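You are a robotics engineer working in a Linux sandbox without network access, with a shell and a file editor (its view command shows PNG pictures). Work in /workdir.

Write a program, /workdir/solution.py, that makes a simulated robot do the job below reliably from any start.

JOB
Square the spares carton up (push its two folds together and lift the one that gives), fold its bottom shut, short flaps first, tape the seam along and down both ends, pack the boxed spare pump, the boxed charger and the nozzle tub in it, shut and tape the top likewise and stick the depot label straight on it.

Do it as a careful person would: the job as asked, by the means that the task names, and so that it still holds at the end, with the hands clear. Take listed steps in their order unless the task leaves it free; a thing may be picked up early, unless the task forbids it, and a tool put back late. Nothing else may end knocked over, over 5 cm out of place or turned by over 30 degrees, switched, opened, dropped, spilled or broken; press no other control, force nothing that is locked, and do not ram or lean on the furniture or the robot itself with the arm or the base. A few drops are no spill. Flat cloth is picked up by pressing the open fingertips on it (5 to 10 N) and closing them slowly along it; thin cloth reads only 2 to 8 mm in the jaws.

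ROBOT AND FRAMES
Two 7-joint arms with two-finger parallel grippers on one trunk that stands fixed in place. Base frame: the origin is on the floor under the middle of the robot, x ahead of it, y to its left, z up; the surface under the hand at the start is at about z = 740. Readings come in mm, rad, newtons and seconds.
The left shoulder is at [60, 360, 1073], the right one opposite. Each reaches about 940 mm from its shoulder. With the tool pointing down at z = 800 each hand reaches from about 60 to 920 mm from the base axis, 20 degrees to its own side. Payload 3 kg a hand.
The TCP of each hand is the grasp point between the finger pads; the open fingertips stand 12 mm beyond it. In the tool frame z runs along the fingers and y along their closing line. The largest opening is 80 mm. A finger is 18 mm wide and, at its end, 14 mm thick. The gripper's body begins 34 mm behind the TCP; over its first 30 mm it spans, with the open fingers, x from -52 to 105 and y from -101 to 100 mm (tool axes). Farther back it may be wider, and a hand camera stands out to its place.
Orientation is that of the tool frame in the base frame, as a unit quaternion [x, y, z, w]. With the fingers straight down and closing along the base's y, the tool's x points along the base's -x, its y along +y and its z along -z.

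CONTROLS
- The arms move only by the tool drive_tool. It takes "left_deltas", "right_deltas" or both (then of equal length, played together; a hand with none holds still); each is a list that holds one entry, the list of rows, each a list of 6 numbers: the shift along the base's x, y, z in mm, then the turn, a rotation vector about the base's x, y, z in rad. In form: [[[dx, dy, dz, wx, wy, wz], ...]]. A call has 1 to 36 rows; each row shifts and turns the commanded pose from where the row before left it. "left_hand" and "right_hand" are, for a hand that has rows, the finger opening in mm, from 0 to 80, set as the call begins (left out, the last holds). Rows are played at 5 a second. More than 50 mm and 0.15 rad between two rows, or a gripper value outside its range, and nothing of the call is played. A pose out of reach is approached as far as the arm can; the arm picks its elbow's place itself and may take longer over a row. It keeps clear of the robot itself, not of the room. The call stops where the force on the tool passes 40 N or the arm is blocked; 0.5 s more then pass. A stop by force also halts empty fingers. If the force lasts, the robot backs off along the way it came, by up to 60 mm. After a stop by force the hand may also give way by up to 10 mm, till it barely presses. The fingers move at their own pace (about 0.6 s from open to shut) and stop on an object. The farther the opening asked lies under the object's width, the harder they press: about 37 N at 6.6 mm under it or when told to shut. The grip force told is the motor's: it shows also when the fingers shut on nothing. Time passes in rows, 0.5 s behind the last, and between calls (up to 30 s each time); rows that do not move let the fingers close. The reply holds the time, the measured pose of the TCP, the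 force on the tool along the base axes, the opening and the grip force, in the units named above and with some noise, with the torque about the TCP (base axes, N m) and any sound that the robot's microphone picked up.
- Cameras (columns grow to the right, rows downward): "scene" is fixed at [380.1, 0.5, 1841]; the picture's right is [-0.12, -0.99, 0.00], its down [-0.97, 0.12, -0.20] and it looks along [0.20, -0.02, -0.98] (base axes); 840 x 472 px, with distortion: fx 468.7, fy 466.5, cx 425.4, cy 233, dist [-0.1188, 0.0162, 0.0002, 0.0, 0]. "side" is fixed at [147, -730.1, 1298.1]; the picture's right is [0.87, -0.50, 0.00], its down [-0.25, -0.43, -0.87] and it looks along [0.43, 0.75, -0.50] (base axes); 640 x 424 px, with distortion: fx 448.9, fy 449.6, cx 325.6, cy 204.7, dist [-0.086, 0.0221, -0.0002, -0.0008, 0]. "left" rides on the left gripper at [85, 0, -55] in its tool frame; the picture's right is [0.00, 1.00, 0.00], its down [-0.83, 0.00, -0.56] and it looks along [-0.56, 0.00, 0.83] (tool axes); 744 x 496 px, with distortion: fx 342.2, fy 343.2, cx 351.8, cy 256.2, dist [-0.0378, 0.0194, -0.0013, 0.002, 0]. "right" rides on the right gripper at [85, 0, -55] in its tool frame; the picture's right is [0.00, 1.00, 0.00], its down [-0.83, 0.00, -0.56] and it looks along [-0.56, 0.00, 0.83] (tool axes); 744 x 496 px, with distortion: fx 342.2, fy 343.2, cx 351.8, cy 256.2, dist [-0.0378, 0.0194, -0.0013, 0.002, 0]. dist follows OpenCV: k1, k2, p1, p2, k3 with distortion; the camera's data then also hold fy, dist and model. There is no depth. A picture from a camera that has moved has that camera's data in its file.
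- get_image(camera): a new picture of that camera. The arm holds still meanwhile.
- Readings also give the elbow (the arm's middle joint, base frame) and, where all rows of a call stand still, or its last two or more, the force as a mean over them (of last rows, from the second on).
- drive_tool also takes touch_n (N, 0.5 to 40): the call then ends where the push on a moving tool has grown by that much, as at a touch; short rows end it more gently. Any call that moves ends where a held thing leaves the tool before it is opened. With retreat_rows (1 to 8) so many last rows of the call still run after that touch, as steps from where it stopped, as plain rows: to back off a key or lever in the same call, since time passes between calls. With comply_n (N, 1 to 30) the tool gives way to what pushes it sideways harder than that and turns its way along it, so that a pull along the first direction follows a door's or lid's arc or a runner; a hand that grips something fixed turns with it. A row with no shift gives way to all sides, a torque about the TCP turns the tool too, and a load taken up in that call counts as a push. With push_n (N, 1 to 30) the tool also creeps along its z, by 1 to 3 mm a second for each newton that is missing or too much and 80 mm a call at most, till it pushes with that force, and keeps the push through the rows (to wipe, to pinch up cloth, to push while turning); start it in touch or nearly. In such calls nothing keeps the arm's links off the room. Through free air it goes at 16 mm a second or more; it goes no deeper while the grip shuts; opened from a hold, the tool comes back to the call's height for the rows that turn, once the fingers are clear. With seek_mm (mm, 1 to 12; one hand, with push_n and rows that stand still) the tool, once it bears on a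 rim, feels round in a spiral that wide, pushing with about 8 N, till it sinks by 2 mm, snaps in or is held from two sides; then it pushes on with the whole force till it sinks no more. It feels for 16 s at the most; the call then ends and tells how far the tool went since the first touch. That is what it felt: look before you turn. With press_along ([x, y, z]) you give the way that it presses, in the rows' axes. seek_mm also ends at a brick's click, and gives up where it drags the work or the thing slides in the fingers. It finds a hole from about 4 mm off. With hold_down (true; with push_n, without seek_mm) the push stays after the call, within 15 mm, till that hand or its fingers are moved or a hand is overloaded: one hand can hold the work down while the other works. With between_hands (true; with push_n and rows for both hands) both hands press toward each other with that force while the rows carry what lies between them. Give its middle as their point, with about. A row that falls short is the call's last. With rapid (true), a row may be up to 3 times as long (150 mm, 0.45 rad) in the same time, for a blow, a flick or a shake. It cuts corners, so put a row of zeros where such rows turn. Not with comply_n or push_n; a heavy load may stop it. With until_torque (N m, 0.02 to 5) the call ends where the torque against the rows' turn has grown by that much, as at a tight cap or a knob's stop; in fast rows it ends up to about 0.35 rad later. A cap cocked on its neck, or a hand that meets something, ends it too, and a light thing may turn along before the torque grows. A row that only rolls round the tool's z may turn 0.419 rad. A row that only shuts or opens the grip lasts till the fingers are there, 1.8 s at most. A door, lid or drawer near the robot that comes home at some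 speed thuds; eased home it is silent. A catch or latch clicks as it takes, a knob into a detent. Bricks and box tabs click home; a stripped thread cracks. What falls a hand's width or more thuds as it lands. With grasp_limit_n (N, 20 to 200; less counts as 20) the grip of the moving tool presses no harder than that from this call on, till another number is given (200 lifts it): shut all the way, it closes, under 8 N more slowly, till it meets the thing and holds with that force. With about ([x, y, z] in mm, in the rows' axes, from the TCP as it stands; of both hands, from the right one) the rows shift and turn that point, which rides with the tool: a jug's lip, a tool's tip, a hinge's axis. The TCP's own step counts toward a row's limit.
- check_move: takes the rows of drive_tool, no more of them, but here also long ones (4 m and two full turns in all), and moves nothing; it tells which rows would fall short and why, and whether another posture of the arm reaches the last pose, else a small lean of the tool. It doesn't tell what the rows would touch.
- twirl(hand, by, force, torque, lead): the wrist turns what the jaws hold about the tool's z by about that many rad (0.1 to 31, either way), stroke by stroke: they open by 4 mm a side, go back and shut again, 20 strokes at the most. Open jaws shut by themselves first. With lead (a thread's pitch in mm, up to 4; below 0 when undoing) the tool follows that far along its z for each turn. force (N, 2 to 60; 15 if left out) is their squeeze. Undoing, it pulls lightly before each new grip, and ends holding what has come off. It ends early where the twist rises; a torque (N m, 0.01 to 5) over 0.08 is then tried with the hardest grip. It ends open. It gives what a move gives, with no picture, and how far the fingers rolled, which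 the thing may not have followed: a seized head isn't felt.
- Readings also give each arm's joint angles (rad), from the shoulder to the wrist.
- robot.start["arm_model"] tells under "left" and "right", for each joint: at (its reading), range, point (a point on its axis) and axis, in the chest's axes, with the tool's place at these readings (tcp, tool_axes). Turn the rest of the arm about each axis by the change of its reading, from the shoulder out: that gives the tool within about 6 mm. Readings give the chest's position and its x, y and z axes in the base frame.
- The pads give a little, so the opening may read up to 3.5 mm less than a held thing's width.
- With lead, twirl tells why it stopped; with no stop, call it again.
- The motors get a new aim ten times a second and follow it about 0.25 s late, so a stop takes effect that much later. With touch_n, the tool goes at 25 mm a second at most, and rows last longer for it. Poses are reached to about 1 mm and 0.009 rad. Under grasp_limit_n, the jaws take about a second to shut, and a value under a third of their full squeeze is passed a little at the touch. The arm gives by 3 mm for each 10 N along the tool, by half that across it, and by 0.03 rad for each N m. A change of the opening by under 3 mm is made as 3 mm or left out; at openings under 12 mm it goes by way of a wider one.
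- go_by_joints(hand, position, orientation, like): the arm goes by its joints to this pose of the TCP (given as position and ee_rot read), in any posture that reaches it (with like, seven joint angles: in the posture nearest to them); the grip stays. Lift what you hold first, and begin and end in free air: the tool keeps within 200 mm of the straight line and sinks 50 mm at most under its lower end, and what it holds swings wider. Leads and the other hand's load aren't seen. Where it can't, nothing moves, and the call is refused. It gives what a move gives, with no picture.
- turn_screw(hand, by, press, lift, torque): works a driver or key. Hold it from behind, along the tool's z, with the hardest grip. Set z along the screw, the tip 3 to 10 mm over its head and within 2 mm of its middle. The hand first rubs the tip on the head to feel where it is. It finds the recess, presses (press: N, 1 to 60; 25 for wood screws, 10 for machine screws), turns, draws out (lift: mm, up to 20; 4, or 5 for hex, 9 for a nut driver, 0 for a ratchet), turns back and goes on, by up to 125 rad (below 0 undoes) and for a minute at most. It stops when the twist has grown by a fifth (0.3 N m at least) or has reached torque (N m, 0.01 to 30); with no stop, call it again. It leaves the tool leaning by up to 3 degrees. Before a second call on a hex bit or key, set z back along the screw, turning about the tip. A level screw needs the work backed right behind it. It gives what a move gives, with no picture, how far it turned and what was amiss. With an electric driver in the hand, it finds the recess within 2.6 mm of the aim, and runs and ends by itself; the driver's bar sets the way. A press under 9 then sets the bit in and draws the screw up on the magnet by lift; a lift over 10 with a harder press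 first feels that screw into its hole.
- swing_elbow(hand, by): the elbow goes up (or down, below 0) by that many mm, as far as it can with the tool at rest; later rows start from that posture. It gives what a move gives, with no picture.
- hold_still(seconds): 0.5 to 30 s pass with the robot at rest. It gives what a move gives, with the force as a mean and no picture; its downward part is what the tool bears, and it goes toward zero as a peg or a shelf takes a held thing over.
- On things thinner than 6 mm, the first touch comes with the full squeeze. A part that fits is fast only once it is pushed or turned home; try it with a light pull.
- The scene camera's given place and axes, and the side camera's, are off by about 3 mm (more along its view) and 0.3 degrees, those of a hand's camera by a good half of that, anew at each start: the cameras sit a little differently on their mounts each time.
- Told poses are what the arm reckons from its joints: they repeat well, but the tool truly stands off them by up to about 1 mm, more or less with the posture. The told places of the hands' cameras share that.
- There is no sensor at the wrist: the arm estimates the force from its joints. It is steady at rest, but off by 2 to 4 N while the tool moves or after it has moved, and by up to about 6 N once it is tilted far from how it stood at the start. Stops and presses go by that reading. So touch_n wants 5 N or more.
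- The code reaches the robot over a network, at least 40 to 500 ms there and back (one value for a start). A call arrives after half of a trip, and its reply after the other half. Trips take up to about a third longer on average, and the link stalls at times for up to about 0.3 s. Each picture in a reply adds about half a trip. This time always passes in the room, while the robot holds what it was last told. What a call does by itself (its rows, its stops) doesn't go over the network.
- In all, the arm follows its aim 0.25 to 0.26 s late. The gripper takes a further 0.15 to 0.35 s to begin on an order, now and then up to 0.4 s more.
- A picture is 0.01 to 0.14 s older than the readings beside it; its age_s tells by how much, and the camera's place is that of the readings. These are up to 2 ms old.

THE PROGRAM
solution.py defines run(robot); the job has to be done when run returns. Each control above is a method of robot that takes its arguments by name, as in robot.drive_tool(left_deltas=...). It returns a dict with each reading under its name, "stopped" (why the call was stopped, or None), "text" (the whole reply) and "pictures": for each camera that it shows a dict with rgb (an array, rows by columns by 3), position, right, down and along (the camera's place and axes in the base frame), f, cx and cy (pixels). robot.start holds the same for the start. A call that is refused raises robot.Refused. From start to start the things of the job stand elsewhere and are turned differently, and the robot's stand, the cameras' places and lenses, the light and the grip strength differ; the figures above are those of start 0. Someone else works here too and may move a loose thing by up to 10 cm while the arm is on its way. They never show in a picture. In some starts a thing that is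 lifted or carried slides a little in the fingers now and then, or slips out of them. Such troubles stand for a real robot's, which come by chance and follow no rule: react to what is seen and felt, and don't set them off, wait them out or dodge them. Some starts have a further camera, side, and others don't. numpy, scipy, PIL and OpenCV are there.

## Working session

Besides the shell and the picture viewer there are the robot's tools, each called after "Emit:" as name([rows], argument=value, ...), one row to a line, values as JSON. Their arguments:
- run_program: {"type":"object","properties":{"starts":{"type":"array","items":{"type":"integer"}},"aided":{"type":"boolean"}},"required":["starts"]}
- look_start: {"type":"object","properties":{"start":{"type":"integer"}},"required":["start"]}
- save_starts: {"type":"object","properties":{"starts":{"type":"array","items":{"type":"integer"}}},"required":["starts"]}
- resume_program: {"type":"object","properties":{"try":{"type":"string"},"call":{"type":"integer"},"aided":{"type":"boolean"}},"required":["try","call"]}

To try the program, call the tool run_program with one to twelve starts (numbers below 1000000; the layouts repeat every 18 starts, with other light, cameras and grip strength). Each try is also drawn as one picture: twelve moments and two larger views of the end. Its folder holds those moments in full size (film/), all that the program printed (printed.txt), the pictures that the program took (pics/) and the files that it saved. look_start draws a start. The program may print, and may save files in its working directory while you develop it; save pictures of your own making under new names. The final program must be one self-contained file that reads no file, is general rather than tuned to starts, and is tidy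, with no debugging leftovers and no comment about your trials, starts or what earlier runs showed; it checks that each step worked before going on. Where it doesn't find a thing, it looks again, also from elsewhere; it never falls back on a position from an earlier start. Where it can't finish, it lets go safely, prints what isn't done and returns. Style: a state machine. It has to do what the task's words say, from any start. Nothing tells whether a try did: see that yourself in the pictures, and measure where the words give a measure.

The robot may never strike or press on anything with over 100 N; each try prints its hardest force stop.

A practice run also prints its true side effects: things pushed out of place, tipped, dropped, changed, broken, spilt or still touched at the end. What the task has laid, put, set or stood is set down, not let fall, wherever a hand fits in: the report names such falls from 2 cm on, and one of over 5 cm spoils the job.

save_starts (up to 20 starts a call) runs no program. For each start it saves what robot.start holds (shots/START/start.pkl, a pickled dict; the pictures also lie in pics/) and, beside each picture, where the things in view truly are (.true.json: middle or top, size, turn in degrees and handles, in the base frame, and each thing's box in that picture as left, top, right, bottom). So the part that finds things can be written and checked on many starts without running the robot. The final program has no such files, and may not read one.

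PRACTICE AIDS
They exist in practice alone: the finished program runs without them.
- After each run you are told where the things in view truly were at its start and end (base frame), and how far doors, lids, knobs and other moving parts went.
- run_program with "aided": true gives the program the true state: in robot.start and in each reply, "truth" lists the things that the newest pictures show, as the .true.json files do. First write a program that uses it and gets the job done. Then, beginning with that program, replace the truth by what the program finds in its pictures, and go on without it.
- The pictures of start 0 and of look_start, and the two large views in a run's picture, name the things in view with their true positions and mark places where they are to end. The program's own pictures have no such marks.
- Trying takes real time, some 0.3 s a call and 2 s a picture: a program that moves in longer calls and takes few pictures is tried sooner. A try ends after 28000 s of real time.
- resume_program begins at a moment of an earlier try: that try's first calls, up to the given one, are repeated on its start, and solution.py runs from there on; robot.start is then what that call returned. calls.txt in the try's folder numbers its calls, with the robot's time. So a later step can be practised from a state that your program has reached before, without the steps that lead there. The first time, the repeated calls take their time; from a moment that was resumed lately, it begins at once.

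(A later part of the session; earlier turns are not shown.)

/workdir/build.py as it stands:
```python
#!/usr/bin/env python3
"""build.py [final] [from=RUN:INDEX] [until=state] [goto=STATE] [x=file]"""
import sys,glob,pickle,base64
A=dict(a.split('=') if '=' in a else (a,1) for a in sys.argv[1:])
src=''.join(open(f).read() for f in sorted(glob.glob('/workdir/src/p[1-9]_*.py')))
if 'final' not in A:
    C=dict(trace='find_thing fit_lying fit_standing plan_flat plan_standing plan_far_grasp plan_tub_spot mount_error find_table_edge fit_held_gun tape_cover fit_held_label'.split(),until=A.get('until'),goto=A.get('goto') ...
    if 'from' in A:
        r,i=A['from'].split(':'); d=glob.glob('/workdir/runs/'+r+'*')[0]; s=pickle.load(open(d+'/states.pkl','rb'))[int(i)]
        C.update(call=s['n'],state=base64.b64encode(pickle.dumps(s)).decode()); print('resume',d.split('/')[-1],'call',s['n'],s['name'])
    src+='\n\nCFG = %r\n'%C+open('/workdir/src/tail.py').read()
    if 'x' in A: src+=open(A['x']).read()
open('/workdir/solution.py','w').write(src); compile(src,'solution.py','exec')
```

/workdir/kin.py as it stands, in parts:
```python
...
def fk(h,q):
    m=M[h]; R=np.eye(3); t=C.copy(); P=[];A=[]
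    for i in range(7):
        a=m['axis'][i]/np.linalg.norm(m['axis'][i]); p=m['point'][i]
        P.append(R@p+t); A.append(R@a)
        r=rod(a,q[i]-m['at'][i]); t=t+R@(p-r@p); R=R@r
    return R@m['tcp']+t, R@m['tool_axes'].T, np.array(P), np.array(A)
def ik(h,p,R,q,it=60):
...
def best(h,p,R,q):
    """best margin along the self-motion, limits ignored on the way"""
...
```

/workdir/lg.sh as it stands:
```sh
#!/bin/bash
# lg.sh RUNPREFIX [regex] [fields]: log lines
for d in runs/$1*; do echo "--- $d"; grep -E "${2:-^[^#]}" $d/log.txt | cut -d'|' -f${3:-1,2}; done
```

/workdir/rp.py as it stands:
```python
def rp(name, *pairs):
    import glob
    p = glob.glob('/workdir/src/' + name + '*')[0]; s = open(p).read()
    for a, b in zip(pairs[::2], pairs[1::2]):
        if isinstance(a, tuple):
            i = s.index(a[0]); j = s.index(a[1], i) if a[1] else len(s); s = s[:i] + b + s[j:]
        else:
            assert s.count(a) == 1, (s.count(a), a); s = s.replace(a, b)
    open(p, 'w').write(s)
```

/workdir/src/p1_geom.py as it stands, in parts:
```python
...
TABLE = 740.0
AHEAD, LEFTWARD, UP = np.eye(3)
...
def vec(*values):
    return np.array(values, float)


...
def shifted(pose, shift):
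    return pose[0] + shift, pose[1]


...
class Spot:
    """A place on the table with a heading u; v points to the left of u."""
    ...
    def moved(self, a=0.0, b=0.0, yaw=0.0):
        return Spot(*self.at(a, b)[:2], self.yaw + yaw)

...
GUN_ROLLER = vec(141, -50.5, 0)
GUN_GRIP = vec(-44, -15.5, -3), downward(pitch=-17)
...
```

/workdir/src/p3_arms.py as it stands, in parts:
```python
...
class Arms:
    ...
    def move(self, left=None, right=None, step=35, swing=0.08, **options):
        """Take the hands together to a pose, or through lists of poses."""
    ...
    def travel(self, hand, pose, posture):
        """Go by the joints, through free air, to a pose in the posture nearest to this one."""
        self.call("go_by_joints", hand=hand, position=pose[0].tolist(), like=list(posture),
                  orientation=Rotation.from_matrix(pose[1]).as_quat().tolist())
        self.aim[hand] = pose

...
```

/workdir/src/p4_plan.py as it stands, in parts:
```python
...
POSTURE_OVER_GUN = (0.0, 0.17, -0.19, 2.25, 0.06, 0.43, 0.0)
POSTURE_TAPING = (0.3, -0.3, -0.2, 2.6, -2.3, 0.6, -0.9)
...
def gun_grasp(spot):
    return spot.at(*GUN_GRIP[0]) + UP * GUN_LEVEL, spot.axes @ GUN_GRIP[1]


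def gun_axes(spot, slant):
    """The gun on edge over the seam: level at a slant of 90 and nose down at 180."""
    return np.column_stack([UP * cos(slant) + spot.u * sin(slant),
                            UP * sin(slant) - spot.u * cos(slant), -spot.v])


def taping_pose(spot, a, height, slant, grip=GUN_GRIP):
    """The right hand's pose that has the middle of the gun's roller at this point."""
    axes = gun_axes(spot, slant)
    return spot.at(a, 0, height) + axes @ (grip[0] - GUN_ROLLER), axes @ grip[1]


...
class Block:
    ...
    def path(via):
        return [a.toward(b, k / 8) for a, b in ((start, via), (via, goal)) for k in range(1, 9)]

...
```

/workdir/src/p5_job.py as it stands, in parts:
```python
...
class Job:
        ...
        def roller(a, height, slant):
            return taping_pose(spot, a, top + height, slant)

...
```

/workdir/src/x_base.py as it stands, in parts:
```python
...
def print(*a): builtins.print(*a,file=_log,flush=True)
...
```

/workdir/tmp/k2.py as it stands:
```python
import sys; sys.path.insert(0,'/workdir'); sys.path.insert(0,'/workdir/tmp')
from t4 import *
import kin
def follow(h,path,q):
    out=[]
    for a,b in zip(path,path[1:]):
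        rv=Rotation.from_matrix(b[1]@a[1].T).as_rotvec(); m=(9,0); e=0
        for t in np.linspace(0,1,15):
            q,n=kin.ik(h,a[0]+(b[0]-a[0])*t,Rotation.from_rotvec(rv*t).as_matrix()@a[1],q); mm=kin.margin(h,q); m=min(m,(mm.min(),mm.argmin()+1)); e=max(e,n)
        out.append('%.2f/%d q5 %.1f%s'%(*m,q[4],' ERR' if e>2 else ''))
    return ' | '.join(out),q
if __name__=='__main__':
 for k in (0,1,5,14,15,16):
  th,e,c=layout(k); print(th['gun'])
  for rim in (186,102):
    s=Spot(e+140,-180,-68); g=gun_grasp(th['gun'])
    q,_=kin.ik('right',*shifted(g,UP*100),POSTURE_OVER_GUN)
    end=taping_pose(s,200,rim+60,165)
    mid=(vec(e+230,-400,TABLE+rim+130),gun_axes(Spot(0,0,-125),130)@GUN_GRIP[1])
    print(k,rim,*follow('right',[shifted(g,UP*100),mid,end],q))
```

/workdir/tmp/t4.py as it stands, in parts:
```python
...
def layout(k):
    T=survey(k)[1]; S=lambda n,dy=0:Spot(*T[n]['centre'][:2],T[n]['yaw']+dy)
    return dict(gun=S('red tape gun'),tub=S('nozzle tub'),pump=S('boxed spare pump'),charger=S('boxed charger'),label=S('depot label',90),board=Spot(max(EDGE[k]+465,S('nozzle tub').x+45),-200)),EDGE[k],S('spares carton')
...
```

```bash
cd /workdir && cat > tmp/k3.py <<'E'
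import sys; sys.path.insert(0,'/workdir'); sys.path.insert(0,'/workdir/tmp')
from k2 import *
def way(edge,s,rim):
    return [(vec(edge+200,-460,TABLE+260),gun_grasp(Spot(0,0,-75))[1]),
            (vec(edge+200,-420,TABLE+rim+150),gun_axes(Spot(0,0,-125),125)@GUN_GRIP[1]),
            taping_pose(s,215,rim+70,165)]
for k in range(18):
  th,e,c=layout(k)
  o='%d (%d %d %d)'%(k,th['gun'].x,th['gun'].y,th['gun'].yaw)
  for rim,yaw in ((186,-80),(102,-68)):
    s=Spot(max(e+112,535),-180,yaw); g=gun_grasp(th['gun'])
    q,_=kin.ik('right',*shifted(g,UP*100),POSTURE_OVER_GUN)
    r,q=follow('right',[shifted(g,UP*150)]+way(e,s,rim),q)
    o+='  || '+r
  print(o)
print(q)
E
python3 tmp/k3.py; ./lg.sh 056 'tape|gun' 1,3 | cut -c1-220 | head -50
```

```text
0 (604 -450 3)  || 0.49/4 q5 -0.4 | 0.00/7 q5 1.7 | 0.00/6 q5 0.5 ERR  || 0.49/4 q5 -0.4 | 0.00/6 q5 1.8 ERR | 0.00/2 q5 2.6
1 (636 -572 26)  || 0.61/7 q5 -0.4 | 0.00/7 q5 1.7 | 0.00/6 q5 0.5 ERR  || 0.61/7 q5 -0.4 | 0.00/6 q5 1.8 ERR | 0.00/2 q5 2.6
2 (639 -506 10)  || 0.65/7 q5 -0.3 | 0.00/7 q5 1.8 | 0.15/6 q5 2.3  || 0.65/7 q5 -0.3 | 0.00/6 q5 1.6 ERR | 0.00/6 q5 0.0 ERR
3 (700 -512 32)  || 0.66/7 q5 -0.3 | 0.00/7 q5 1.8 | 0.15/6 q5 2.3  || 0.66/7 q5 -0.3 | 0.00/6 q5 1.6 ERR | 0.00/6 q5 0.0 ERR
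4 (610 -569 -9)  || 0.58/4 q5 -0.4 | 0.00/7 q5 1.7 | 0.00/6 q5 0.5 ERR  || 0.58/4 q5 -0.4 | 0.00/6 q5 1.8 ERR | 0.00/2 q5 2.6
5 (665 -618 28)  || 0.66/7 q5 -0.3 | 0.00/7 q5 1.8 | 0.15/6 q5 2.3  || 0.66/7 q5 -0.3 | 0.00/6 q5 1.6 ERR | 0.00/6 q5 0.0 ERR
6 (616 -608 -13)  || 0.61/7 q5 -0.4 | 0.00/7 q5 1.7 | 0.00/6 q5 0.5 ERR  || 0.61/7 q5 -0.4 | 0.00/6 q5 1.8 ERR | 0.00/2 q5 2.6
7 (654 -548 16)  || 0.66/7 q5 -0.3 | 0.00/7 q5 1.8 | 0.15/6 q5 2.3  || 0.66/7 q5 -0.3 | 0.00/6 q5 1.6 ERR | 0.00/6 q5 0.0 ERR
8 (670 -559 5)  || 0.67/7 q5 -0.3 | 0.00/7 q5 1.8 | 0.15/6 q5 2.3  || 0.67/7 q5 -0.3 | 0.00/6 q5 1.6 ERR | 0.00/6 q5 0.0 ERR
9 (647 -566 2)  || 0.61/7 q5 -0.4 | 0.00/7 q5 1.7 | 0.00/6 q5 0.5 ERR  || 0.61/7 q5 -0.4 | 0.00/6 q5 1.8 ERR | 0.00/2 q5 2.6
10 (638 -541 27)  || 0.65/7 q5 -0.3 | 0.00/7 q5 1.8 | 0.15/6 q5 2.3  || 0.65/7 q5 -0.3 | 0.00/6 q5 1.6 ERR | 0.00/6 q5 0.0 ERR
11 (693 -507 13)  || 0.67/7 q5 -0.3 | 0.00/7 q5 1.8 | 0.15/6 q5 2.3  || 0.67/7 q5 -0.3 | 0.00/6 q5 1.6 ERR | 0.00/6 q5 0.0 ERR
12 (714 -517 4)  || 0.68/7 q5 -0.3 | 0.00/7 q5 1.8 | 0.15/6 q5 2.3  || 0.68/7 q5 -0.3 | 0.00/6 q5 1.6 ERR | 0.00/6 q5 0.0 ERR
13 (676 -516 12)  || 0.66/7 q5 -0.3 | 0.00/7 q5 1.8 | 0.15/6 q5 2.3  || 0.66/7 q5 -0.3 | 0.00/6 q5 1.6 ERR | 0.00/6 q5 0.0 ERR
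14 (589 -606 10)  || 0.57/4 q5 -0.4 | 0.00/7 q5 1.7 | 0.00/6 q5 0.5 ERR  || 0.57/4 q5 -0.4 | 0.00/6 q5 1.8 ERR | 0.00/2 q5 2.6
15 (697 -520 33)  || 0.75/7 q5 -0.2 | 0.00/7 q5 1.8 ERR | 0.00/1 q5 2.4 ERR  || 0.75/7 q5 -0.2 | 0.00/7 q5 1.9 | 0.00/2 q5 2.6
16 (691 -466 -12)  || 0.67/7 q5 -0.3 | 0.00/7 q5 1.8 | 0.15/6 q5 2.3  || 0.67/7 q5 -0.3 | 0.00/6 q5 1.6 ERR | 0.00/6 q5 0.0 ERR
17 (696 -551 36)  || 0.66/7 q5 -0.3 | 0.00/7 q5 1.8 | 0.15/6 q5 2.3  || 0.66/7 q5 -0.3 | 0.00/6 q5 1.6 ERR | 0.00/6 q5 0.0 ERR
[ 1.46 -0.75 -1.46  2.67  0.01 -0.58  2.08]
--- runs/056_start32
== 0 tape call 250 grip 21.0
#253 580s tape:11 L(524,9,1028) f(2,1,0) w80.0 R(524,-360,1089) f(1,-3,-5) w22.0 | q [0.33, 0.1, 0.29, 2.1, 0.17, 0.85, -1.07] [0.56, -0.58, -0.62, 2.72, -2.68, 0.47, -0.97] 
#254 582s tape:12 L(523,-86,929) f(0,1,0) w80.0 R(523,-360,1090) f(0,-3,-4) w22.0 | q [0.46, 0.42, 0.3, 1.95, 0.04, 0.67, -0.88] [0.56, -0.58, -0.62, 2.72, -2.68, 0.47, -0.97] 
#255 584s tape:13 L(525,-86,858) f(2,1,14) w78.0 R(523,-360,1090) f(1,-4,-4) w22.0 | q [0.5, 0.55, 0.26, 1.96, 0.02, 0.53, -0.89] [0.56, -0.58, -0.62, 2.72, -2.68, 0.47, -0.97] 
#256 587s tape:14 L(525,-86,858) f(2,0,14) w78.4 R(522,-456,945) f(1,-2,-4) w22.0 | q [0.49, 0.55, 0.26, 1.96, 0.02, 0.53, -0.89] [0.95, -1.72, -1.92, 2.61, -2.85, 0.39, -1.67] 
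!TROUBLE tape the right hand fell short by 19 mm
```

```bash
cd /workdir && cat > tmp/k4.py <<'E'
import sys; sys.path.insert(0,'/workdir'); sys.path.insert(0,'/workdir/tmp')
from k2 import *
th,e,c=layout(8); g=gun_grasp(th['gun'])
q0,_=kin.ik('right',*shifted(g,UP*200),POSTURE_OVER_GUN)
s=Spot(535,-180,-68)
for a,h,sl in ((200,160,165),(200,200,165),(120,200,150),(200,200,140)):
  m,q1=kin.best('right',*taping_pose(s,a,h,sl),POSTURE_TAPING); print(a,h,sl,m,q1)
print(q0)
for t in np.linspace(0,1,7):
    p,R,_,_=kin.fk('right',q0+(q1-q0)*t); G=R@GUN_GRIP[1].T
    print(p,'z',R[:,2],'x',R[:,0],'gun nose',G[:,0],'roller',p+G@(GUN_ROLLER-GUN_GRIP[0]))
E
python3 tmp/k4.py
```

```text
200 160 165 0.09851649804779283 [ 1.39 -1.02 -1.46  2.37 -2.76  0.26 -1.67]
200 200 165 0.32067272762220655 [ 1.35 -1.03 -1.4   2.37 -2.54  0.24 -1.87]
120 200 150 0.32577673026988707 [ 1.52 -1.29 -1.3   2.65 -2.54  0.81 -2.18]
200 200 140 0.21629984032402438 [ 1.45 -1.29 -1.37  2.62 -2.65  0.74 -2.33]
[-0.24  0.21 -0.14  2.17  0.32  0.52 -0.72]
[ 627.5  -578.29  966.  ] z [ 0.29  0.03 -0.96] x [-0.95 -0.08 -0.29] gun nose [1.   0.09 0.  ] roller [ 814.85 -597.04  969.01]
[ 619.39 -539.59 1070.78] z [ 0.34 -0.19 -0.92] x [-0.67 -0.74 -0.1 ] gun nose [ 0.74  0.65 -0.18] roller [ 778.87 -440.97 1053.5 ]
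[ 597.6  -510.1  1148.59] z [ 0.46 -0.33 -0.82] x [-0.16 -0.95  0.28] gun nose [ 0.29  0.81 -0.51] roller [ 680.64 -358.76 1073.37]
[ 579.41 -488.5  1187.11] z [ 0.62 -0.36 -0.69] x [ 0.28 -0.72  0.63] gun nose [-0.09  0.58 -0.81] roller [ 586.23 -358.15 1051.39]
[ 577.65 -457.28 1184.44] z [ 0.79 -0.28 -0.55] x [ 0.5  -0.23  0.83] gun nose [-0.25  0.14 -0.96] roller [ 541.79 -398.12 1009.3 ]
[ 586.45 -391.79 1150.46] z [ 0.91 -0.09 -0.4 ] x [0.41 0.31 0.86] gun nose [-0.12 -0.32 -0.94] roller [ 559.51 -418.15  965.96]
[ 578.2  -278.92 1104.22] z [ 0.96  0.18 -0.22] x [0.04 0.68 0.73] gun nose [ 0.24 -0.6  -0.77] roller [ 609.92 -365.44  940.  ]
```

```bash
cd /workdir && cat > tmp/k3.py <<'E'
import sys; sys.path.insert(0,'/workdir'); sys.path.insert(0,'/workdir/tmp')
from k2 import *
for k in range(18):
  th,e,c=layout(k)
  o='%d (%d %d %d)'%(k,th['gun'].x,th['gun'].y,th['gun'].yaw)
  for rim,yaw in ((186,-80),(102,-68)):
    s=Spot(max(e+112,535),-180,yaw); g=gun_grasp(th['gun'])
    q,_=kin.ik('right',*shifted(g,UP*100),POSTURE_OVER_GUN)
    end=taping_pose(s,220,rim+70,205)
    mid=(g[0]+UP*300,gun_grasp(Spot(0,0,50))[1])
    r,q=follow('right',[shifted(g,UP*150),mid,end,taping_pose(s,190,rim+3,205),taping_pose(s,140,rim-49,212)],q)
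    o+='  || '+r+' %d'%np.degrees(Rotation.from_matrix(end[1]@mid[1].T).magnitude())
  print(o)
print(q)
E
python3 tmp/k3.py
```

```text
0 (604 -450 3)  || 0.50/4 q5 0.3 | 0.16/7 q5 -0.2 | 0.09/7 q5 -0.2 | 0.00/6 q5 -0.2 135  || 0.50/4 q5 0.3 | 0.00/7 q5 -0.4 | 0.00/7 q5 -0.5 | 0.00/7 q5 -0.6 143
1 (636 -572 26)  || 0.87/4 q5 0.3 | 0.00/7 q5 -0.0 | 0.00/7 q5 -0.2 | 0.00/6 q5 -0.2 135  || 0.87/4 q5 0.3 | 0.00/7 q5 -0.4 | 0.00/7 q5 -0.5 | 0.00/7 q5 -0.6 143
2 (639 -506 10)  || 0.70/4 q5 0.3 | 0.00/7 q5 -0.0 | 0.00/7 q5 -0.2 | 0.00/6 q5 -0.2 135  || 0.70/4 q5 0.3 | 0.00/7 q5 -0.4 | 0.00/7 q5 -0.5 | 0.00/7 q5 -0.6 143
3 (700 -512 32)  || 1.03/4 q5 0.3 | 0.00/7 q5 -0.0 | 0.00/7 q5 -0.2 | 0.00/6 q5 -0.2 135  || 1.03/4 q5 0.3 | 0.00/7 q5 -0.4 | 0.00/7 q5 -0.5 | 0.00/7 q5 -0.6 143
4 (610 -569 -9)  || 0.63/4 q5 0.3 | 0.00/7 q5 -0.0 | 0.00/7 q5 -0.2 | 0.00/6 q5 -0.2 135  || 0.63/4 q5 0.3 | 0.00/7 q5 -0.4 | 0.00/7 q5 -0.5 | 0.00/7 q5 -0.6 143
5 (665 -618 28)  || 1.07/4 q5 0.3 | 0.00/7 q5 -0.0 | 0.00/7 q5 -0.2 | 0.00/6 q5 -0.2 135  || 1.07/4 q5 0.3 | 0.00/7 q5 -0.4 | 0.00/7 q5 -0.5 | 0.00/7 q5 -0.6 143
6 (616 -608 -13)  || 0.70/4 q5 0.4 | 0.00/7 q5 -0.0 | 0.00/7 q5 -0.2 | 0.00/6 q5 -0.2 135  || 0.70/4 q5 0.4 | 0.00/7 q5 -0.4 ERR | 0.00/7 q5 -0.5 | 0.00/7 q5 -0.6 143
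7 (654 -548 16)  || 0.84/4 q5 0.3 | 0.00/7 q5 -0.0 | 0.00/7 q5 -0.2 | 0.00/6 q5 -0.2 135  || 0.84/4 q5 0.3 | 0.00/7 q5 -0.4 | 0.00/7 q5 -0.5 | 0.00/7 q5 -0.6 143
8 (670 -559 5)  || 0.85/4 q5 0.3 | 0.00/7 q5 -0.0 | 0.00/7 q5 -0.2 | 0.00/6 q5 -0.2 135  || 0.85/4 q5 0.3 | 0.00/7 q5 -0.4 | 0.00/7 q5 -0.5 | 0.00/7 q5 -0.6 143
9 (647 -566 2)  || 0.78/4 q5 0.3 | 0.00/7 q5 -0.0 | 0.00/7 q5 -0.2 | 0.00/6 q5 -0.2 135  || 0.78/4 q5 0.3 | 0.00/7 q5 -0.4 | 0.00/7 q5 -0.5 | 0.00/7 q5 -0.6 143
10 (638 -541 27)  || 0.83/4 q5 0.3 | 0.00/7 q5 -0.0 | 0.00/7 q5 -0.2 | 0.00/6 q5 -0.2 135  || 0.83/4 q5 0.3 | 0.00/7 q5 -0.4 | 0.00/7 q5 -0.5 | 0.00/7 q5 -0.6 143
11 (693 -507 13)  || 0.90/4 q5 0.3 | 0.00/7 q5 -0.0 | 0.00/7 q5 -0.2 | 0.00/6 q5 -0.2 135  || 0.90/4 q5 0.3 | 0.00/7 q5 -0.4 | 0.00/7 q5 -0.5 | 0.00/7 q5 -0.6 143
12 (714 -517 4)  || 0.95/4 q5 0.3 | 0.00/7 q5 -0.0 | 0.00/7 q5 -0.2 | 0.00/6 q5 -0.2 135  || 0.95/4 q5 0.3 | 0.00/7 q5 -0.4 | 0.00/7 q5 -0.5 | 0.00/7 q5 -0.6 143
13 (676 -516 12)  || 0.84/4 q5 0.3 | 0.00/7 q5 -0.0 | 0.00/7 q5 -0.2 | 0.00/6 q5 -0.2 135  || 0.84/4 q5 0.3 | 0.00/7 q5 -0.4 | 0.00/7 q5 -0.5 | 0.00/7 q5 -0.6 143
14 (589 -606 10)  || 0.71/4 q5 0.3 | 0.00/7 q5 -0.0 | 0.00/7 q5 -0.2 | 0.00/6 q5 -0.2 135  || 0.71/4 q5 0.3 | 0.00/7 q5 -0.4 | 0.00/7 q5 -0.5 | 0.00/7 q5 -0.6 143
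15 (697 -520 33)  || 1.04/4 q5 0.3 | 0.00/7 q5 -0.0 | 0.00/7 q5 -0.1 | 0.00/7 q5 -0.2 135  || 1.04/4 q5 0.3 | 0.00/7 q5 -0.4 | 0.00/7 q5 -0.5 | 0.00/7 q5 -0.5 143
16 (691 -466 -12)  || 0.77/4 q5 0.3 | 0.00/7 q5 -0.0 | 0.00/7 q5 -0.2 | 0.00/6 q5 -0.2 135  || 0.77/4 q5 0.3 | 0.00/7 q5 -0.4 | 0.00/7 q5 -0.5 | 0.00/7 q5 -0.6 143
17 (696 -551 36)  || 1.11/4 q5 0.3 | 0.00/7 q5 -0.0 | 0.00/7 q5 -0.2 | 0.00/6 q5 -0.2 135  || 1.11/4 q5 0.3 | 0.00/7 q5 -0.4 | 0.00/7 q5 -0.5 | 0.00/7 q5 -0.6 143
[-1.61  1.38  1.19  2.46 -0.57 -0.32 -3.65]
```

```bash
cd /workdir && cat > tmp/k3.py <<'E'
import sys; sys.path.insert(0,'/workdir'); sys.path.insert(0,'/workdir/tmp')
from k2 import *
for k in (0,5,6,12,15,16):
  th,e,c=layout(k)
  o='%d'%(k)
  for rim,yaw in ((186,-80),(102,-68)):
    s=Spot(max(e+112,535),-180,yaw); g=gun_grasp(th['gun'])
    q,_=kin.ik('right',*shifted(g,UP*100),POSTURE_OVER_GUN)
    end=taping_pose(s,220,rim+70,205)
    m0=(g[0]+UP*300,gun_grasp(Spot(0,0,60))[1])
    m1=taping_pose(s.moved(260,0,-55),0,rim+110,185)
    P=[shifted(g,UP*150),m0,m1,end,taping_pose(s,190,rim+3,205),taping_pose(s,140,rim-49,212)]
    r,q=follow('right',P,q)
    o+='  || '+r+' %d'%np.degrees(Rotation.from_matrix(m1[1]@m0[1].T).magnitude())
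  print(o)
print(q,m1)
E
python3 tmp/k3.py
```

```text
0  || 0.50/4 q5 0.3 | 0.51/4 q5 -1.6 | 0.00/5 q5 -2.9 | 0.00/5 q5 -2.9 | 0.00/5 q5 -2.9 109  || 0.50/4 q5 0.3 | 0.59/4 q5 -2.2 | 0.00/5 q5 -2.9 | 0.00/5 q5 -2.9 | 0.00/5 q5 -2.9 115
5  || 1.07/4 q5 0.3 | 0.51/4 q5 -1.6 | 0.00/5 q5 -2.9 | 0.00/5 q5 -2.9 | 0.00/5 q5 -2.9 109  || 1.07/4 q5 0.3 | 0.64/5 q5 -2.2 | 0.00/5 q5 -2.9 | 0.00/5 q5 -2.9 | 0.00/5 q5 -2.9 115
6  || 0.70/4 q5 0.3 | 0.51/4 q5 -1.6 | 0.00/5 q5 -2.9 | 0.00/5 q5 -2.9 | 0.00/5 q5 -2.9 109  || 0.70/4 q5 0.3 | 0.61/4 q5 -2.2 | 0.00/5 q5 -2.9 | 0.00/5 q5 -2.9 | 0.00/5 q5 -2.9 115
12  || 0.95/4 q5 0.3 | 0.51/4 q5 -1.6 | 0.00/5 q5 -2.9 | 0.00/5 q5 -2.9 | 0.00/5 q5 -2.9 109  || 0.95/4 q5 0.3 | 0.64/4 q5 -2.2 | 0.00/5 q5 -2.9 | 0.00/5 q5 -2.9 | 0.00/5 q5 -2.9 115
15  || 1.04/4 q5 0.3 | 0.64/4 q5 -1.6 | 0.00/5 q5 -2.9 | 0.00/5 q5 -2.9 | 0.00/5 q5 -2.9 109  || 1.04/4 q5 0.3 | 0.69/5 q5 -2.2 | 0.00/5 q5 -2.9 | 0.00/5 q5 -2.9 | 0.00/5 q5 -2.9 115
16  || 0.77/4 q5 0.3 | 0.51/4 q5 -1.6 | 0.00/5 q5 -2.9 | 0.00/5 q5 -2.9 | 0.00/5 q5 -2.9 109  || 0.77/4 q5 0.3 | 0.64/4 q5 -2.2 | 0.00/5 q5 -2.9 | 0.00/5 q5 -2.9 | 0.00/5 q5 -2.9 115
[ 1.56 -1.51 -1.87  2.   -2.86 -0.13 -1.37] (array([ 607.14, -465.47, 1133.25]), array([[ 0.2 , -0.54,  0.82],
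       [-0.23, -0.84, -0.5 ],
       [ 0.95, -0.09, -0.29]]))
```

```bash
cd /workdir && python3 - <<'E'
from rp import rp
rp('p4','''def crossed_pose(''','''def gun_route(home, carton, rim):
    """From over the gun's place to the carton's right end, the way round that the wrist allows."""
    return [shifted(gun_grasp(home), UP * 150), shifted(gun_grasp(replace(home, yaw=60)), UP * 300),
            taping_pose(carton.moved(260, 0, -55), 0, rim + 110, 185),
            taping_pose(carton, 210, rim + 50, 185)]


def crossed_pose(''')
rp('p5','''        arms.move(right=shifted(pose, UP * 300), step=20)
        arms.travel("right", taping_pose(self.carton, 200, self.rim + 60, 165), POSTURE_TAPING)
''','''        arms.move(right=gun_route(self.things["gun"], self.carton, self.rim), step=20)
''','''        arms.travel("right", shifted(pose, UP * 300), POSTURE_OVER_GUN)
        arms.move(right=shifted(pose, UP * 30), step=25)
''','''        arms.move(right=gun_route(self.gun_home, self.carton, self.rim)[::-1]
                  + [shifted(pose, UP * 30)], step=25)
''','''roller(-100, 80, 165), roller(200, 60, 165)],
                  step=25, swing=0.06)''','''roller(-100, 80, 165)], step=25, swing=0.06)''')
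E
./build.py from=057:2
```

```text
resume 057_start32 call 250 take_gun
```

Emit:
resume_program(try="057_start32", call=250, aided=true)

```text
start 32: the program ran to its end; ended at 668 s after 39 calls; force stops 0; side effects: sc carton back top is still touched; sc carton front top is still touched; sc gun is still touched; picture: runs/058_start32/film.png
truly, at the start (base frame, mm): spares carton middle [560.0, -165.0, 742.0], turned -90.0 degrees; boxed spare pump middle [515.0, 214.0, 763.0], turned 6.0 degrees; spares carton inside top [515.0, -165.0, 828.0], turned -90.0 degrees; boxed charger middle [455.0, 34.0, 759.0], turned 98.0 degrees; nozzle tub middle [796.0, -187.0, 759.0], turned -113.0 degrees; depot label middle [690.0, 85.0, 815.0], turned -90.0 degrees; spares carton back bottom flap middle [466.0, -335.0, 752.0], turned to 0.0 degrees (shut 90.0, open 0.0); spares carton back wall middle [560.0, -335.0, 752.0], turned to 178.0 degrees (shut 90.0, open 0.0); spares carton right bottom flap middle [470.0, -370.0, 745.0], turned to -0.0 degrees (shut 90.0, open 0.0); spares carton right wall middle [560.0, -370.0, 745.0], turned to 2.0 degrees (shut 90.0, open 0.0); spares carton back top flap middle [654.0, -335.0, 752.0], turned to 0.0 degrees (shut 90.0, open 0.0); spares carton right top flap middle [650.0, -370.0, 745.0], turned to -0.0 degrees (shut 90.0, open 0.0); spares carton front bottom flap middle [466.0, -165.0, 742.0], turned to 0.0 degrees (shut 90.0, open 0.0); spares carton left bottom flap middle [470.0, -130.0, 749.0], turned to 0.0 degrees (shut 90.0, open 0.0); spares carton left wall middle [560.0, -130.0, 749.0], turned to 2.0 degrees (shut 90.0, open 0.0); label feeder middle [716.0, 85.0, 777.0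], turned -90.0 degrees
truly, at the end (base frame, mm): spares carton middle [619.0, -153.0, 792.0], turned -68.0 degrees; boxed spare pump middle [588.0, -264.0, 770.0], turned 19.0 degrees; boxed charger middle [524.0, -93.0, 766.0], turned -160.0 degrees; nozzle tub middle [554.0, -181.0, 762.0], turned -33.0 degrees; depot label middle [690.0, 85.0, 815.0], turned -90.0 degrees; spares carton front top flap middle [579.0, -169.0, 843.0], turned to 90.2 degrees (shut 90.0, open 0.0); spares carton back top flap middle [498.0, -202.0, 843.0], turned to 90.0 degrees (shut 90.0, open 0.0); red tape gun middle [449.0, 37.0, 960.0], turned -71.0 degrees; spares carton right top flap middle [568.0, -259.0, 839.0], turned to 90.0 degrees (shut 90.0, open 0.0); spares carton left top flap middle [509.0, -113.0, 839.0], turned to 90.0 degrees (shut 90.0, open 0.0); spares carton back wall middle [458.0, -218.0, 792.0], turned to 90.2 degrees (shut 90.0, open 0.0); spares carton back bottom flap middle [498.0, -202.0, 742.0], turned to 90.0 degrees (shut 90.0, open 0.0); spares carton right wall middle [584.0, -299.0, 792.0], turned to 89.8 degrees (shut 90.0, open 0.0); spares carton right bottom flap middle [568.0, -259.0, 745.0], turned to 89.7 degrees (shut 90.0, open 0.0); spares carton left wall middle [493.0, -73.0, 792.0], turned to 89.8 degrees (shut 90.0, open 0.0); label feeder middle [716.0, 85.0, 777.0], turned -90.0 degrees
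truly, parts that move: spares carton back bottom flap turns from 90 (shut) to 0 (open) degrees: 0 at the start, 0 to 90 on the way, 90 at the end; spares carton back wall turns from 90 (shut) to 0 (open) degrees: 178 at the start, 90.2 to 178 on the way, 90.2 at the end; spares carton right bottom flap turns from 90 (shut) to 0 (open) degrees: -0 at the start, -0 to 89.7 on the way, 89.7 at the end; spares carton right wall turns from 90 (shut) to 0 (open) degrees: 2 at the start, 2 to 89.8 on the way, 89.8 at the end; spares carton back top flap turns from 90 (shut) to 0 (open) degrees: 0 at the start, 0 to 90.3 on the way, 90 at the end; spares carton right top flap turns from 90 (shut) to 0 (open) degrees: -0 at the start, -0.8 to 101.1 on the way, 90 at the end; spares carton front bottom flap turns from 90 (shut) to 0 (open) degrees: 0 at the start, 0 to 90 on the way, 90 at the end; spares carton left bottom flap turns from 90 (shut) to 0 (open) degrees: 0 at the start, 0 to 89.7 on the way, 89.7 at the end
```

```bash
cd /workdir && ./lg.sh 058 '.' 1,3 | sed 's/| q \[[^]]*\]//' | cut -c1-200
```

```text
--- runs/058_start32
== 0 take_gun call 250 grip 0.1
#251 578s approach:5 L(441,52,1037) f(0,3,1) w80.0 R(550,-630,1066) f(-1,-1,2) w79.6  [0.46, -0.11, -0.99, 2.22, 0.15, 0.75, -0.82] 
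#252 580s approach:5 L(441,53,1037) f(0,3,1) w80.0 R(550,-631,886) f(-1,-1,2) w79.6  [0.27, 0.38, -0.77, 2.27, 0.96, 0.53, -1.44] 
  > find_thing gun S(593.1,-607.2,10.8) ('(591,-606,769)', 10.0) 0.1s
#254 582s take_gun:9 L(441,53,1037) f(0,2,0) w80.0 R(553,-631,816) f(-1,-2,1) w49.6  [0.13, 0.55, -0.6, 2.2, 1.19, 0.49, -1.62] 
#255 584s take_gun:10 L(441,53,1037) f(1,2,-1) w80.0 R(552,-631,766) f(-2,-1,5) w49.6  [0.07, 0.68, -0.52, 2.14, 1.34, 0.47, -1.74] 
#256 586s take_gun:11 L(441,52,1037) f(1,2,-1) w80.0 R(552,-631,766) f(0,-1,2) w22.0  [0.07, 0.68, -0.52, 2.14, 1.34, 0.47, -1.74] 
#257 587s take_gun:11 L(441,52,1037) f(1,2,-1) w80.0 R(552,-631,766) f(0,-1,2) w22.0  [0.07, 0.68, -0.52, 2.14, 1.34, 0.47, -1.74] 
#258 588s take_gun:13 L(441,52,1037) f(1,2,-1) w80.0 R(552,-631,786) f(0,-1,-3) w22.0  [0.09, 0.62, -0.55, 2.17, 1.28, 0.48, -1.7] 
#259 596s take_gun:14 L(441,52,1037) f(0,2,1) w80.0 R(605,-527,1113) f(1,-3,-5) w22.0  [0.24, -0.2, -0.53, 2.37, -1.31, 0.4, -1.19] 
#260 601s take_gun:14 L(441,53,1037) f(2,2,1) w80.0 R(642,-426,1073) f(1,-1,-2) w22.0  [1.48, -1.08, -1.65, 2.1, -2.75, -0.05, -1.48] 
== 1 tape call 260 grip 20.9
#263 606s tape:11 L(470,-17,1028) f(-1,0,1) w80.0 R(642,-427,1073) f(0,-1,-2) w22.0  [1.48, -1.09, -1.64, 2.1, -2.76, -0.04, -1.48] 
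#264 607s tape:12 L(506,-105,928) f(0,1,1) w80.0 R(642,-426,1073) f(0,-2,-3) w22.0  [1.48, -1.09, -1.64, 2.1, -2.76, -0.04, -1.48] 
#265 609s tape:13 L(506,-105,858) f(0,2,15) w78.4 R(642,-426,1073) f(0,-2,-3) w22.0  [1.48, -1.09, -1.64, 2.1, -2.76, -0.04, -1.48] 
#266 612s tape:14 L(506,-105,858) f(0,2,14) w78.4 R(645,-434,932) f(2,-1,-3) w22.0  [1.56, -1.52, -1.94, 2.03, -2.42, -0.13, -1.87] 
#267 614s press_roller:3 L(506,-105,858) f(0,2,14) w78.4 R(645,-434,932) f(1,-1,-3) w22.0  [1.55, -1.52, -1.94, 2.03, -2.42, -0.13, -1.87] 
#268 615s press_roller:7 L(506,-105,858) f(0,2,14) w78.4 R(644,-432,931) f(2,-1,-3) w22.0  [1.55, -1.53, -1.94, 2.04, -2.42, -0.12, -1.87] 
#269 616s press_roller:7 L(506,-105,858) f(0,2,14) w78.4 R(644,-430,931) f(2,-1,-4) w22.0  [1.55, -1.54, -1.93, 2.04, -2.43, -0.11, -1.87] 
#270 617s press_roller:7 L(506,-105,858) f(0,2,14) w78.4 R(642,-427,931) f(2,-1,-4) w22.0  [1.54, -1.54, -1.93, 2.05, -2.43, -0.1, -1.87] 
#271 618s press_roller:7 L(506,-105,858) f(0,2,14) w78.4 R(641,-425,931) f(1,0,-4) w22.0  [1.54, -1.55, -1.93, 2.06, -2.44, -0.1, -1.87] 
#272 620s press_roller:7 L(506,-105,858) f(0,2,14) w78.4 R(641,-424,932) f(2,-3,-3) w22.0  [1.54, -1.56, -1.92, 2.07, -2.44, -0.09, -1.88] 
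#273 621s press_roller:7 L(506,-105,858) f(0,2,14) w78.4 R(640,-422,931) f(2,-4,-3) w22.0 heard: rip  [1.53, -1.56, -1.92, 2.07, -2.45, -0.08, -1.88] 
#274 622s press_roller:7 L(506,-105,858) f(0,2,14) w78.4 R(640,-421,932) f(3,-5,-2) w22.0  [1.53, -1.57, -1.92, 2.08, -2.46, -0.07, -1.88] 
#275 624s press_roller:7 L(506,-105,858) f(0,2,14) w78.4 R(638,-418,931) f(3,-5,-3) w22.4  [1.52, -1.57, -1.92, 2.09, -2.46, -0.06, -1.88] 
#276 625s press_roller:7 L(506,-105,858) f(0,2,14) w78.4 R(638,-415,931) f(3,-5,-3) w22.8  [1.52, -1.58, -1.91, 2.09, -2.47, -0.05, -1.88] 
#277 626s press_roller:7 L(506,-105,858) f(0,2,14) w78.4 R(637,-413,931) f(2,-5,-2) w23.2  [1.52, -1.58, -1.91, 2.1, -2.47, -0.04, -1.88] 
#278 627s press_roller:7 L(506,-105,858) f(0,2,14) w78.4 R(636,-411,931) f(2,-5,-3) w23.6 heard: rip  [1.52, -1.59, -1.91, 2.11, -2.48, -0.03, -1.88] 
#279 629s press_roller:7 L(506,-105,858) f(0,2,14) w78.4 R(636,-409,932) f(3,-6,-2) w24.0  [1.52, -1.6, -1.91, 2.11, -2.48, -0.03, -1.88] 
#280 631s tape:18 L(506,-105,858) f(0,2,15) w78.4 R(635,-408,957) f(2,-4,-4) w24.0 heard: rip, snap, rip  [1.51, -1.54, -1.87, 2.14, -2.44, -0.02, -1.86] 
#281 635s tape:19 L(506,-105,858) f(0,2,15) w78.4 R(617,-364,1009) f(2,-3,-4) w24.0 heard: rip  [1.46, -1.48, -1.72, 2.32, -2.57, 0.2, -1.87] 
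#282 640s tape:20 L(506,-105,858) f(0,2,14) w78.4 R(596,-314,1038) f(2,-4,0) w24.0 heard: rip, rip  [1.47, -1.41, -1.6, 2.47, -2.66, 0.42, -1.89] 
#283 643s tape:22 L(507,-105,858) f(0,2,14) w78.4 R(570,-249,1041) f(2,-5,6) w30.8  [1.53, -1.41, -1.55, 2.59, -2.72, 0.62, -1.83] 
#284 648s tape:23 L(372,224,1108) f(1,-1,0) w80.0 R(570,-248,1041) f(2,-5,7) w30.8  [1.54, -1.41, -1.55, 2.59, -2.72, 0.62, -1.83] 
#285 656s tape:24 L(372,224,1108) f(1,0,0) w80.0 R(449,48,975) f(1,-3,1) w22.0 heard: rip, rip, rip, rip, rip  [2.78, -0.85, -1.74, 2.52, -2.5, 1.7, -1.95] 
#286 657s tape:24 L(372,224,1108) f(1,0,0) w80.0 R(444,61,962) f(1,-1,1) w22.0  [2.86, -0.93, -1.78, 2.5, -2.55, 1.79, -2.05] 
#287 664s tape:28 L(545,-189,879) f(1,0,1) w80.0 R(444,60,962) f(1,-2,1) w22.0  [2.86, -0.93, -1.78, 2.5, -2.54, 1.79, -2.05] 
#288 666s tape:29 L(545,-190,857) f(-2,6,18) w79.6 R(444,60,962) f(2,-3,0) w22.0  [2.86, -0.93, -1.78, 2.5, -2.54, 1.78, -2.05] 
#289 668s tape:30 L(545,-190,857) f(-2,6,18) w79.6 R(436,80,963) f(1,-3,-6) w22.0  [2.86, -1.23, -1.76, 2.48, -2.76, 1.94, -2.25] 
!TROUBLE tape the right hand fell short by 17 mm
!END the right hand fell short by 17 mm
```

View /workdir/runs/058_start32/film.png

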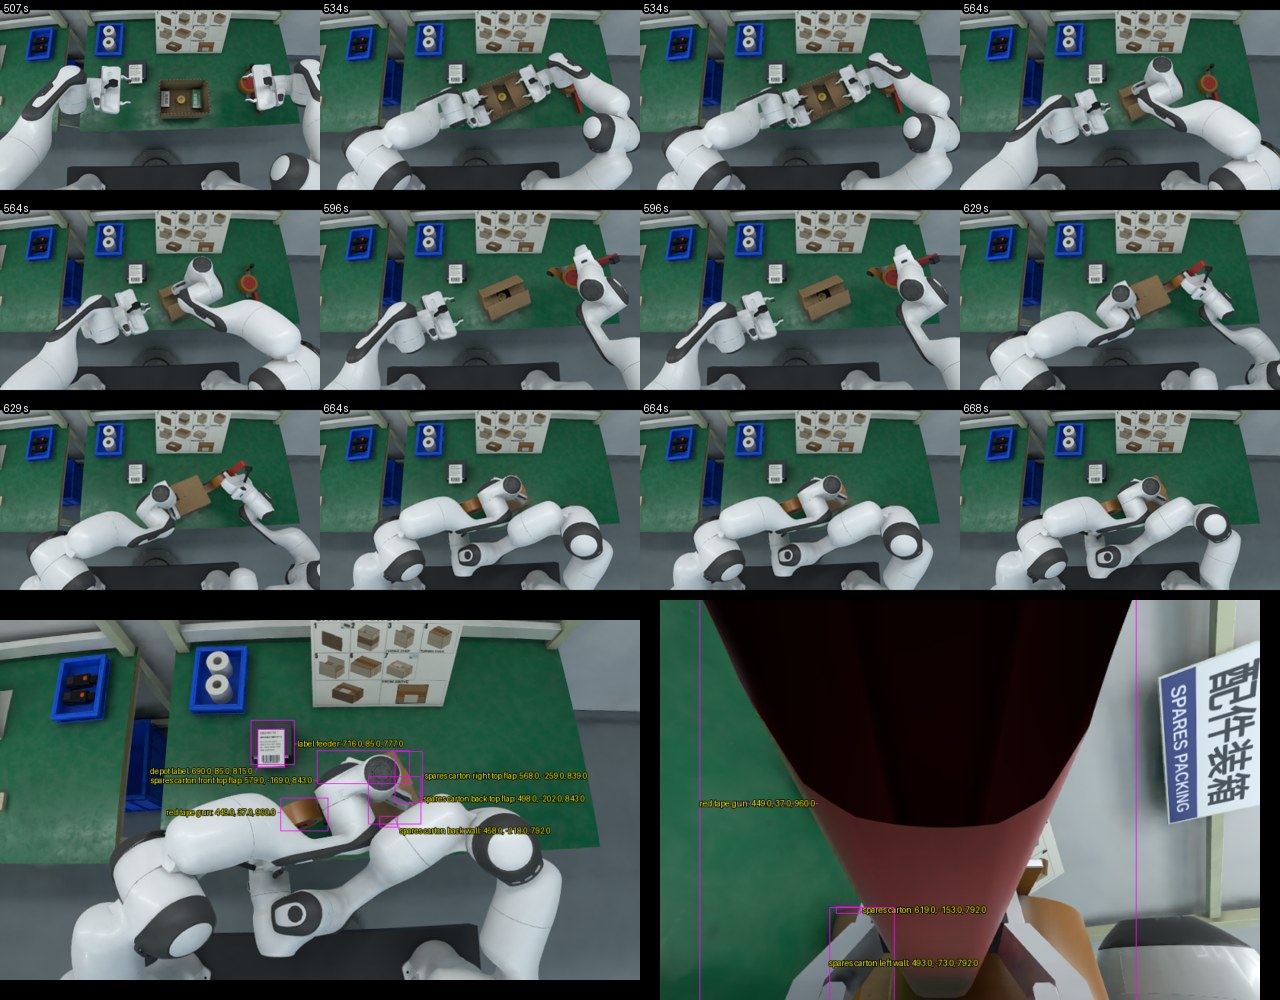

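```bash
cd /workdir && ls runs | tail -14; grep -l "tape:20" runs/*/log.txt; ls runs/058_start32/film
```

```text
047_start41
048_start32
049_start16
049_start32
050_start32
051_start16
051_start32
052_start32
053_start32
054_start32
055_start32
056_start32
057_start32
058_start32
runs/058_start32/log.txt
00_507s.png
01_534s.png
02_534s.png
03_564s.png
04_564s.png
05_596s.png
06_596s.png
07_629s.png
08_629s.png
09_664s.png
10_664s.png
11_668s.png
```

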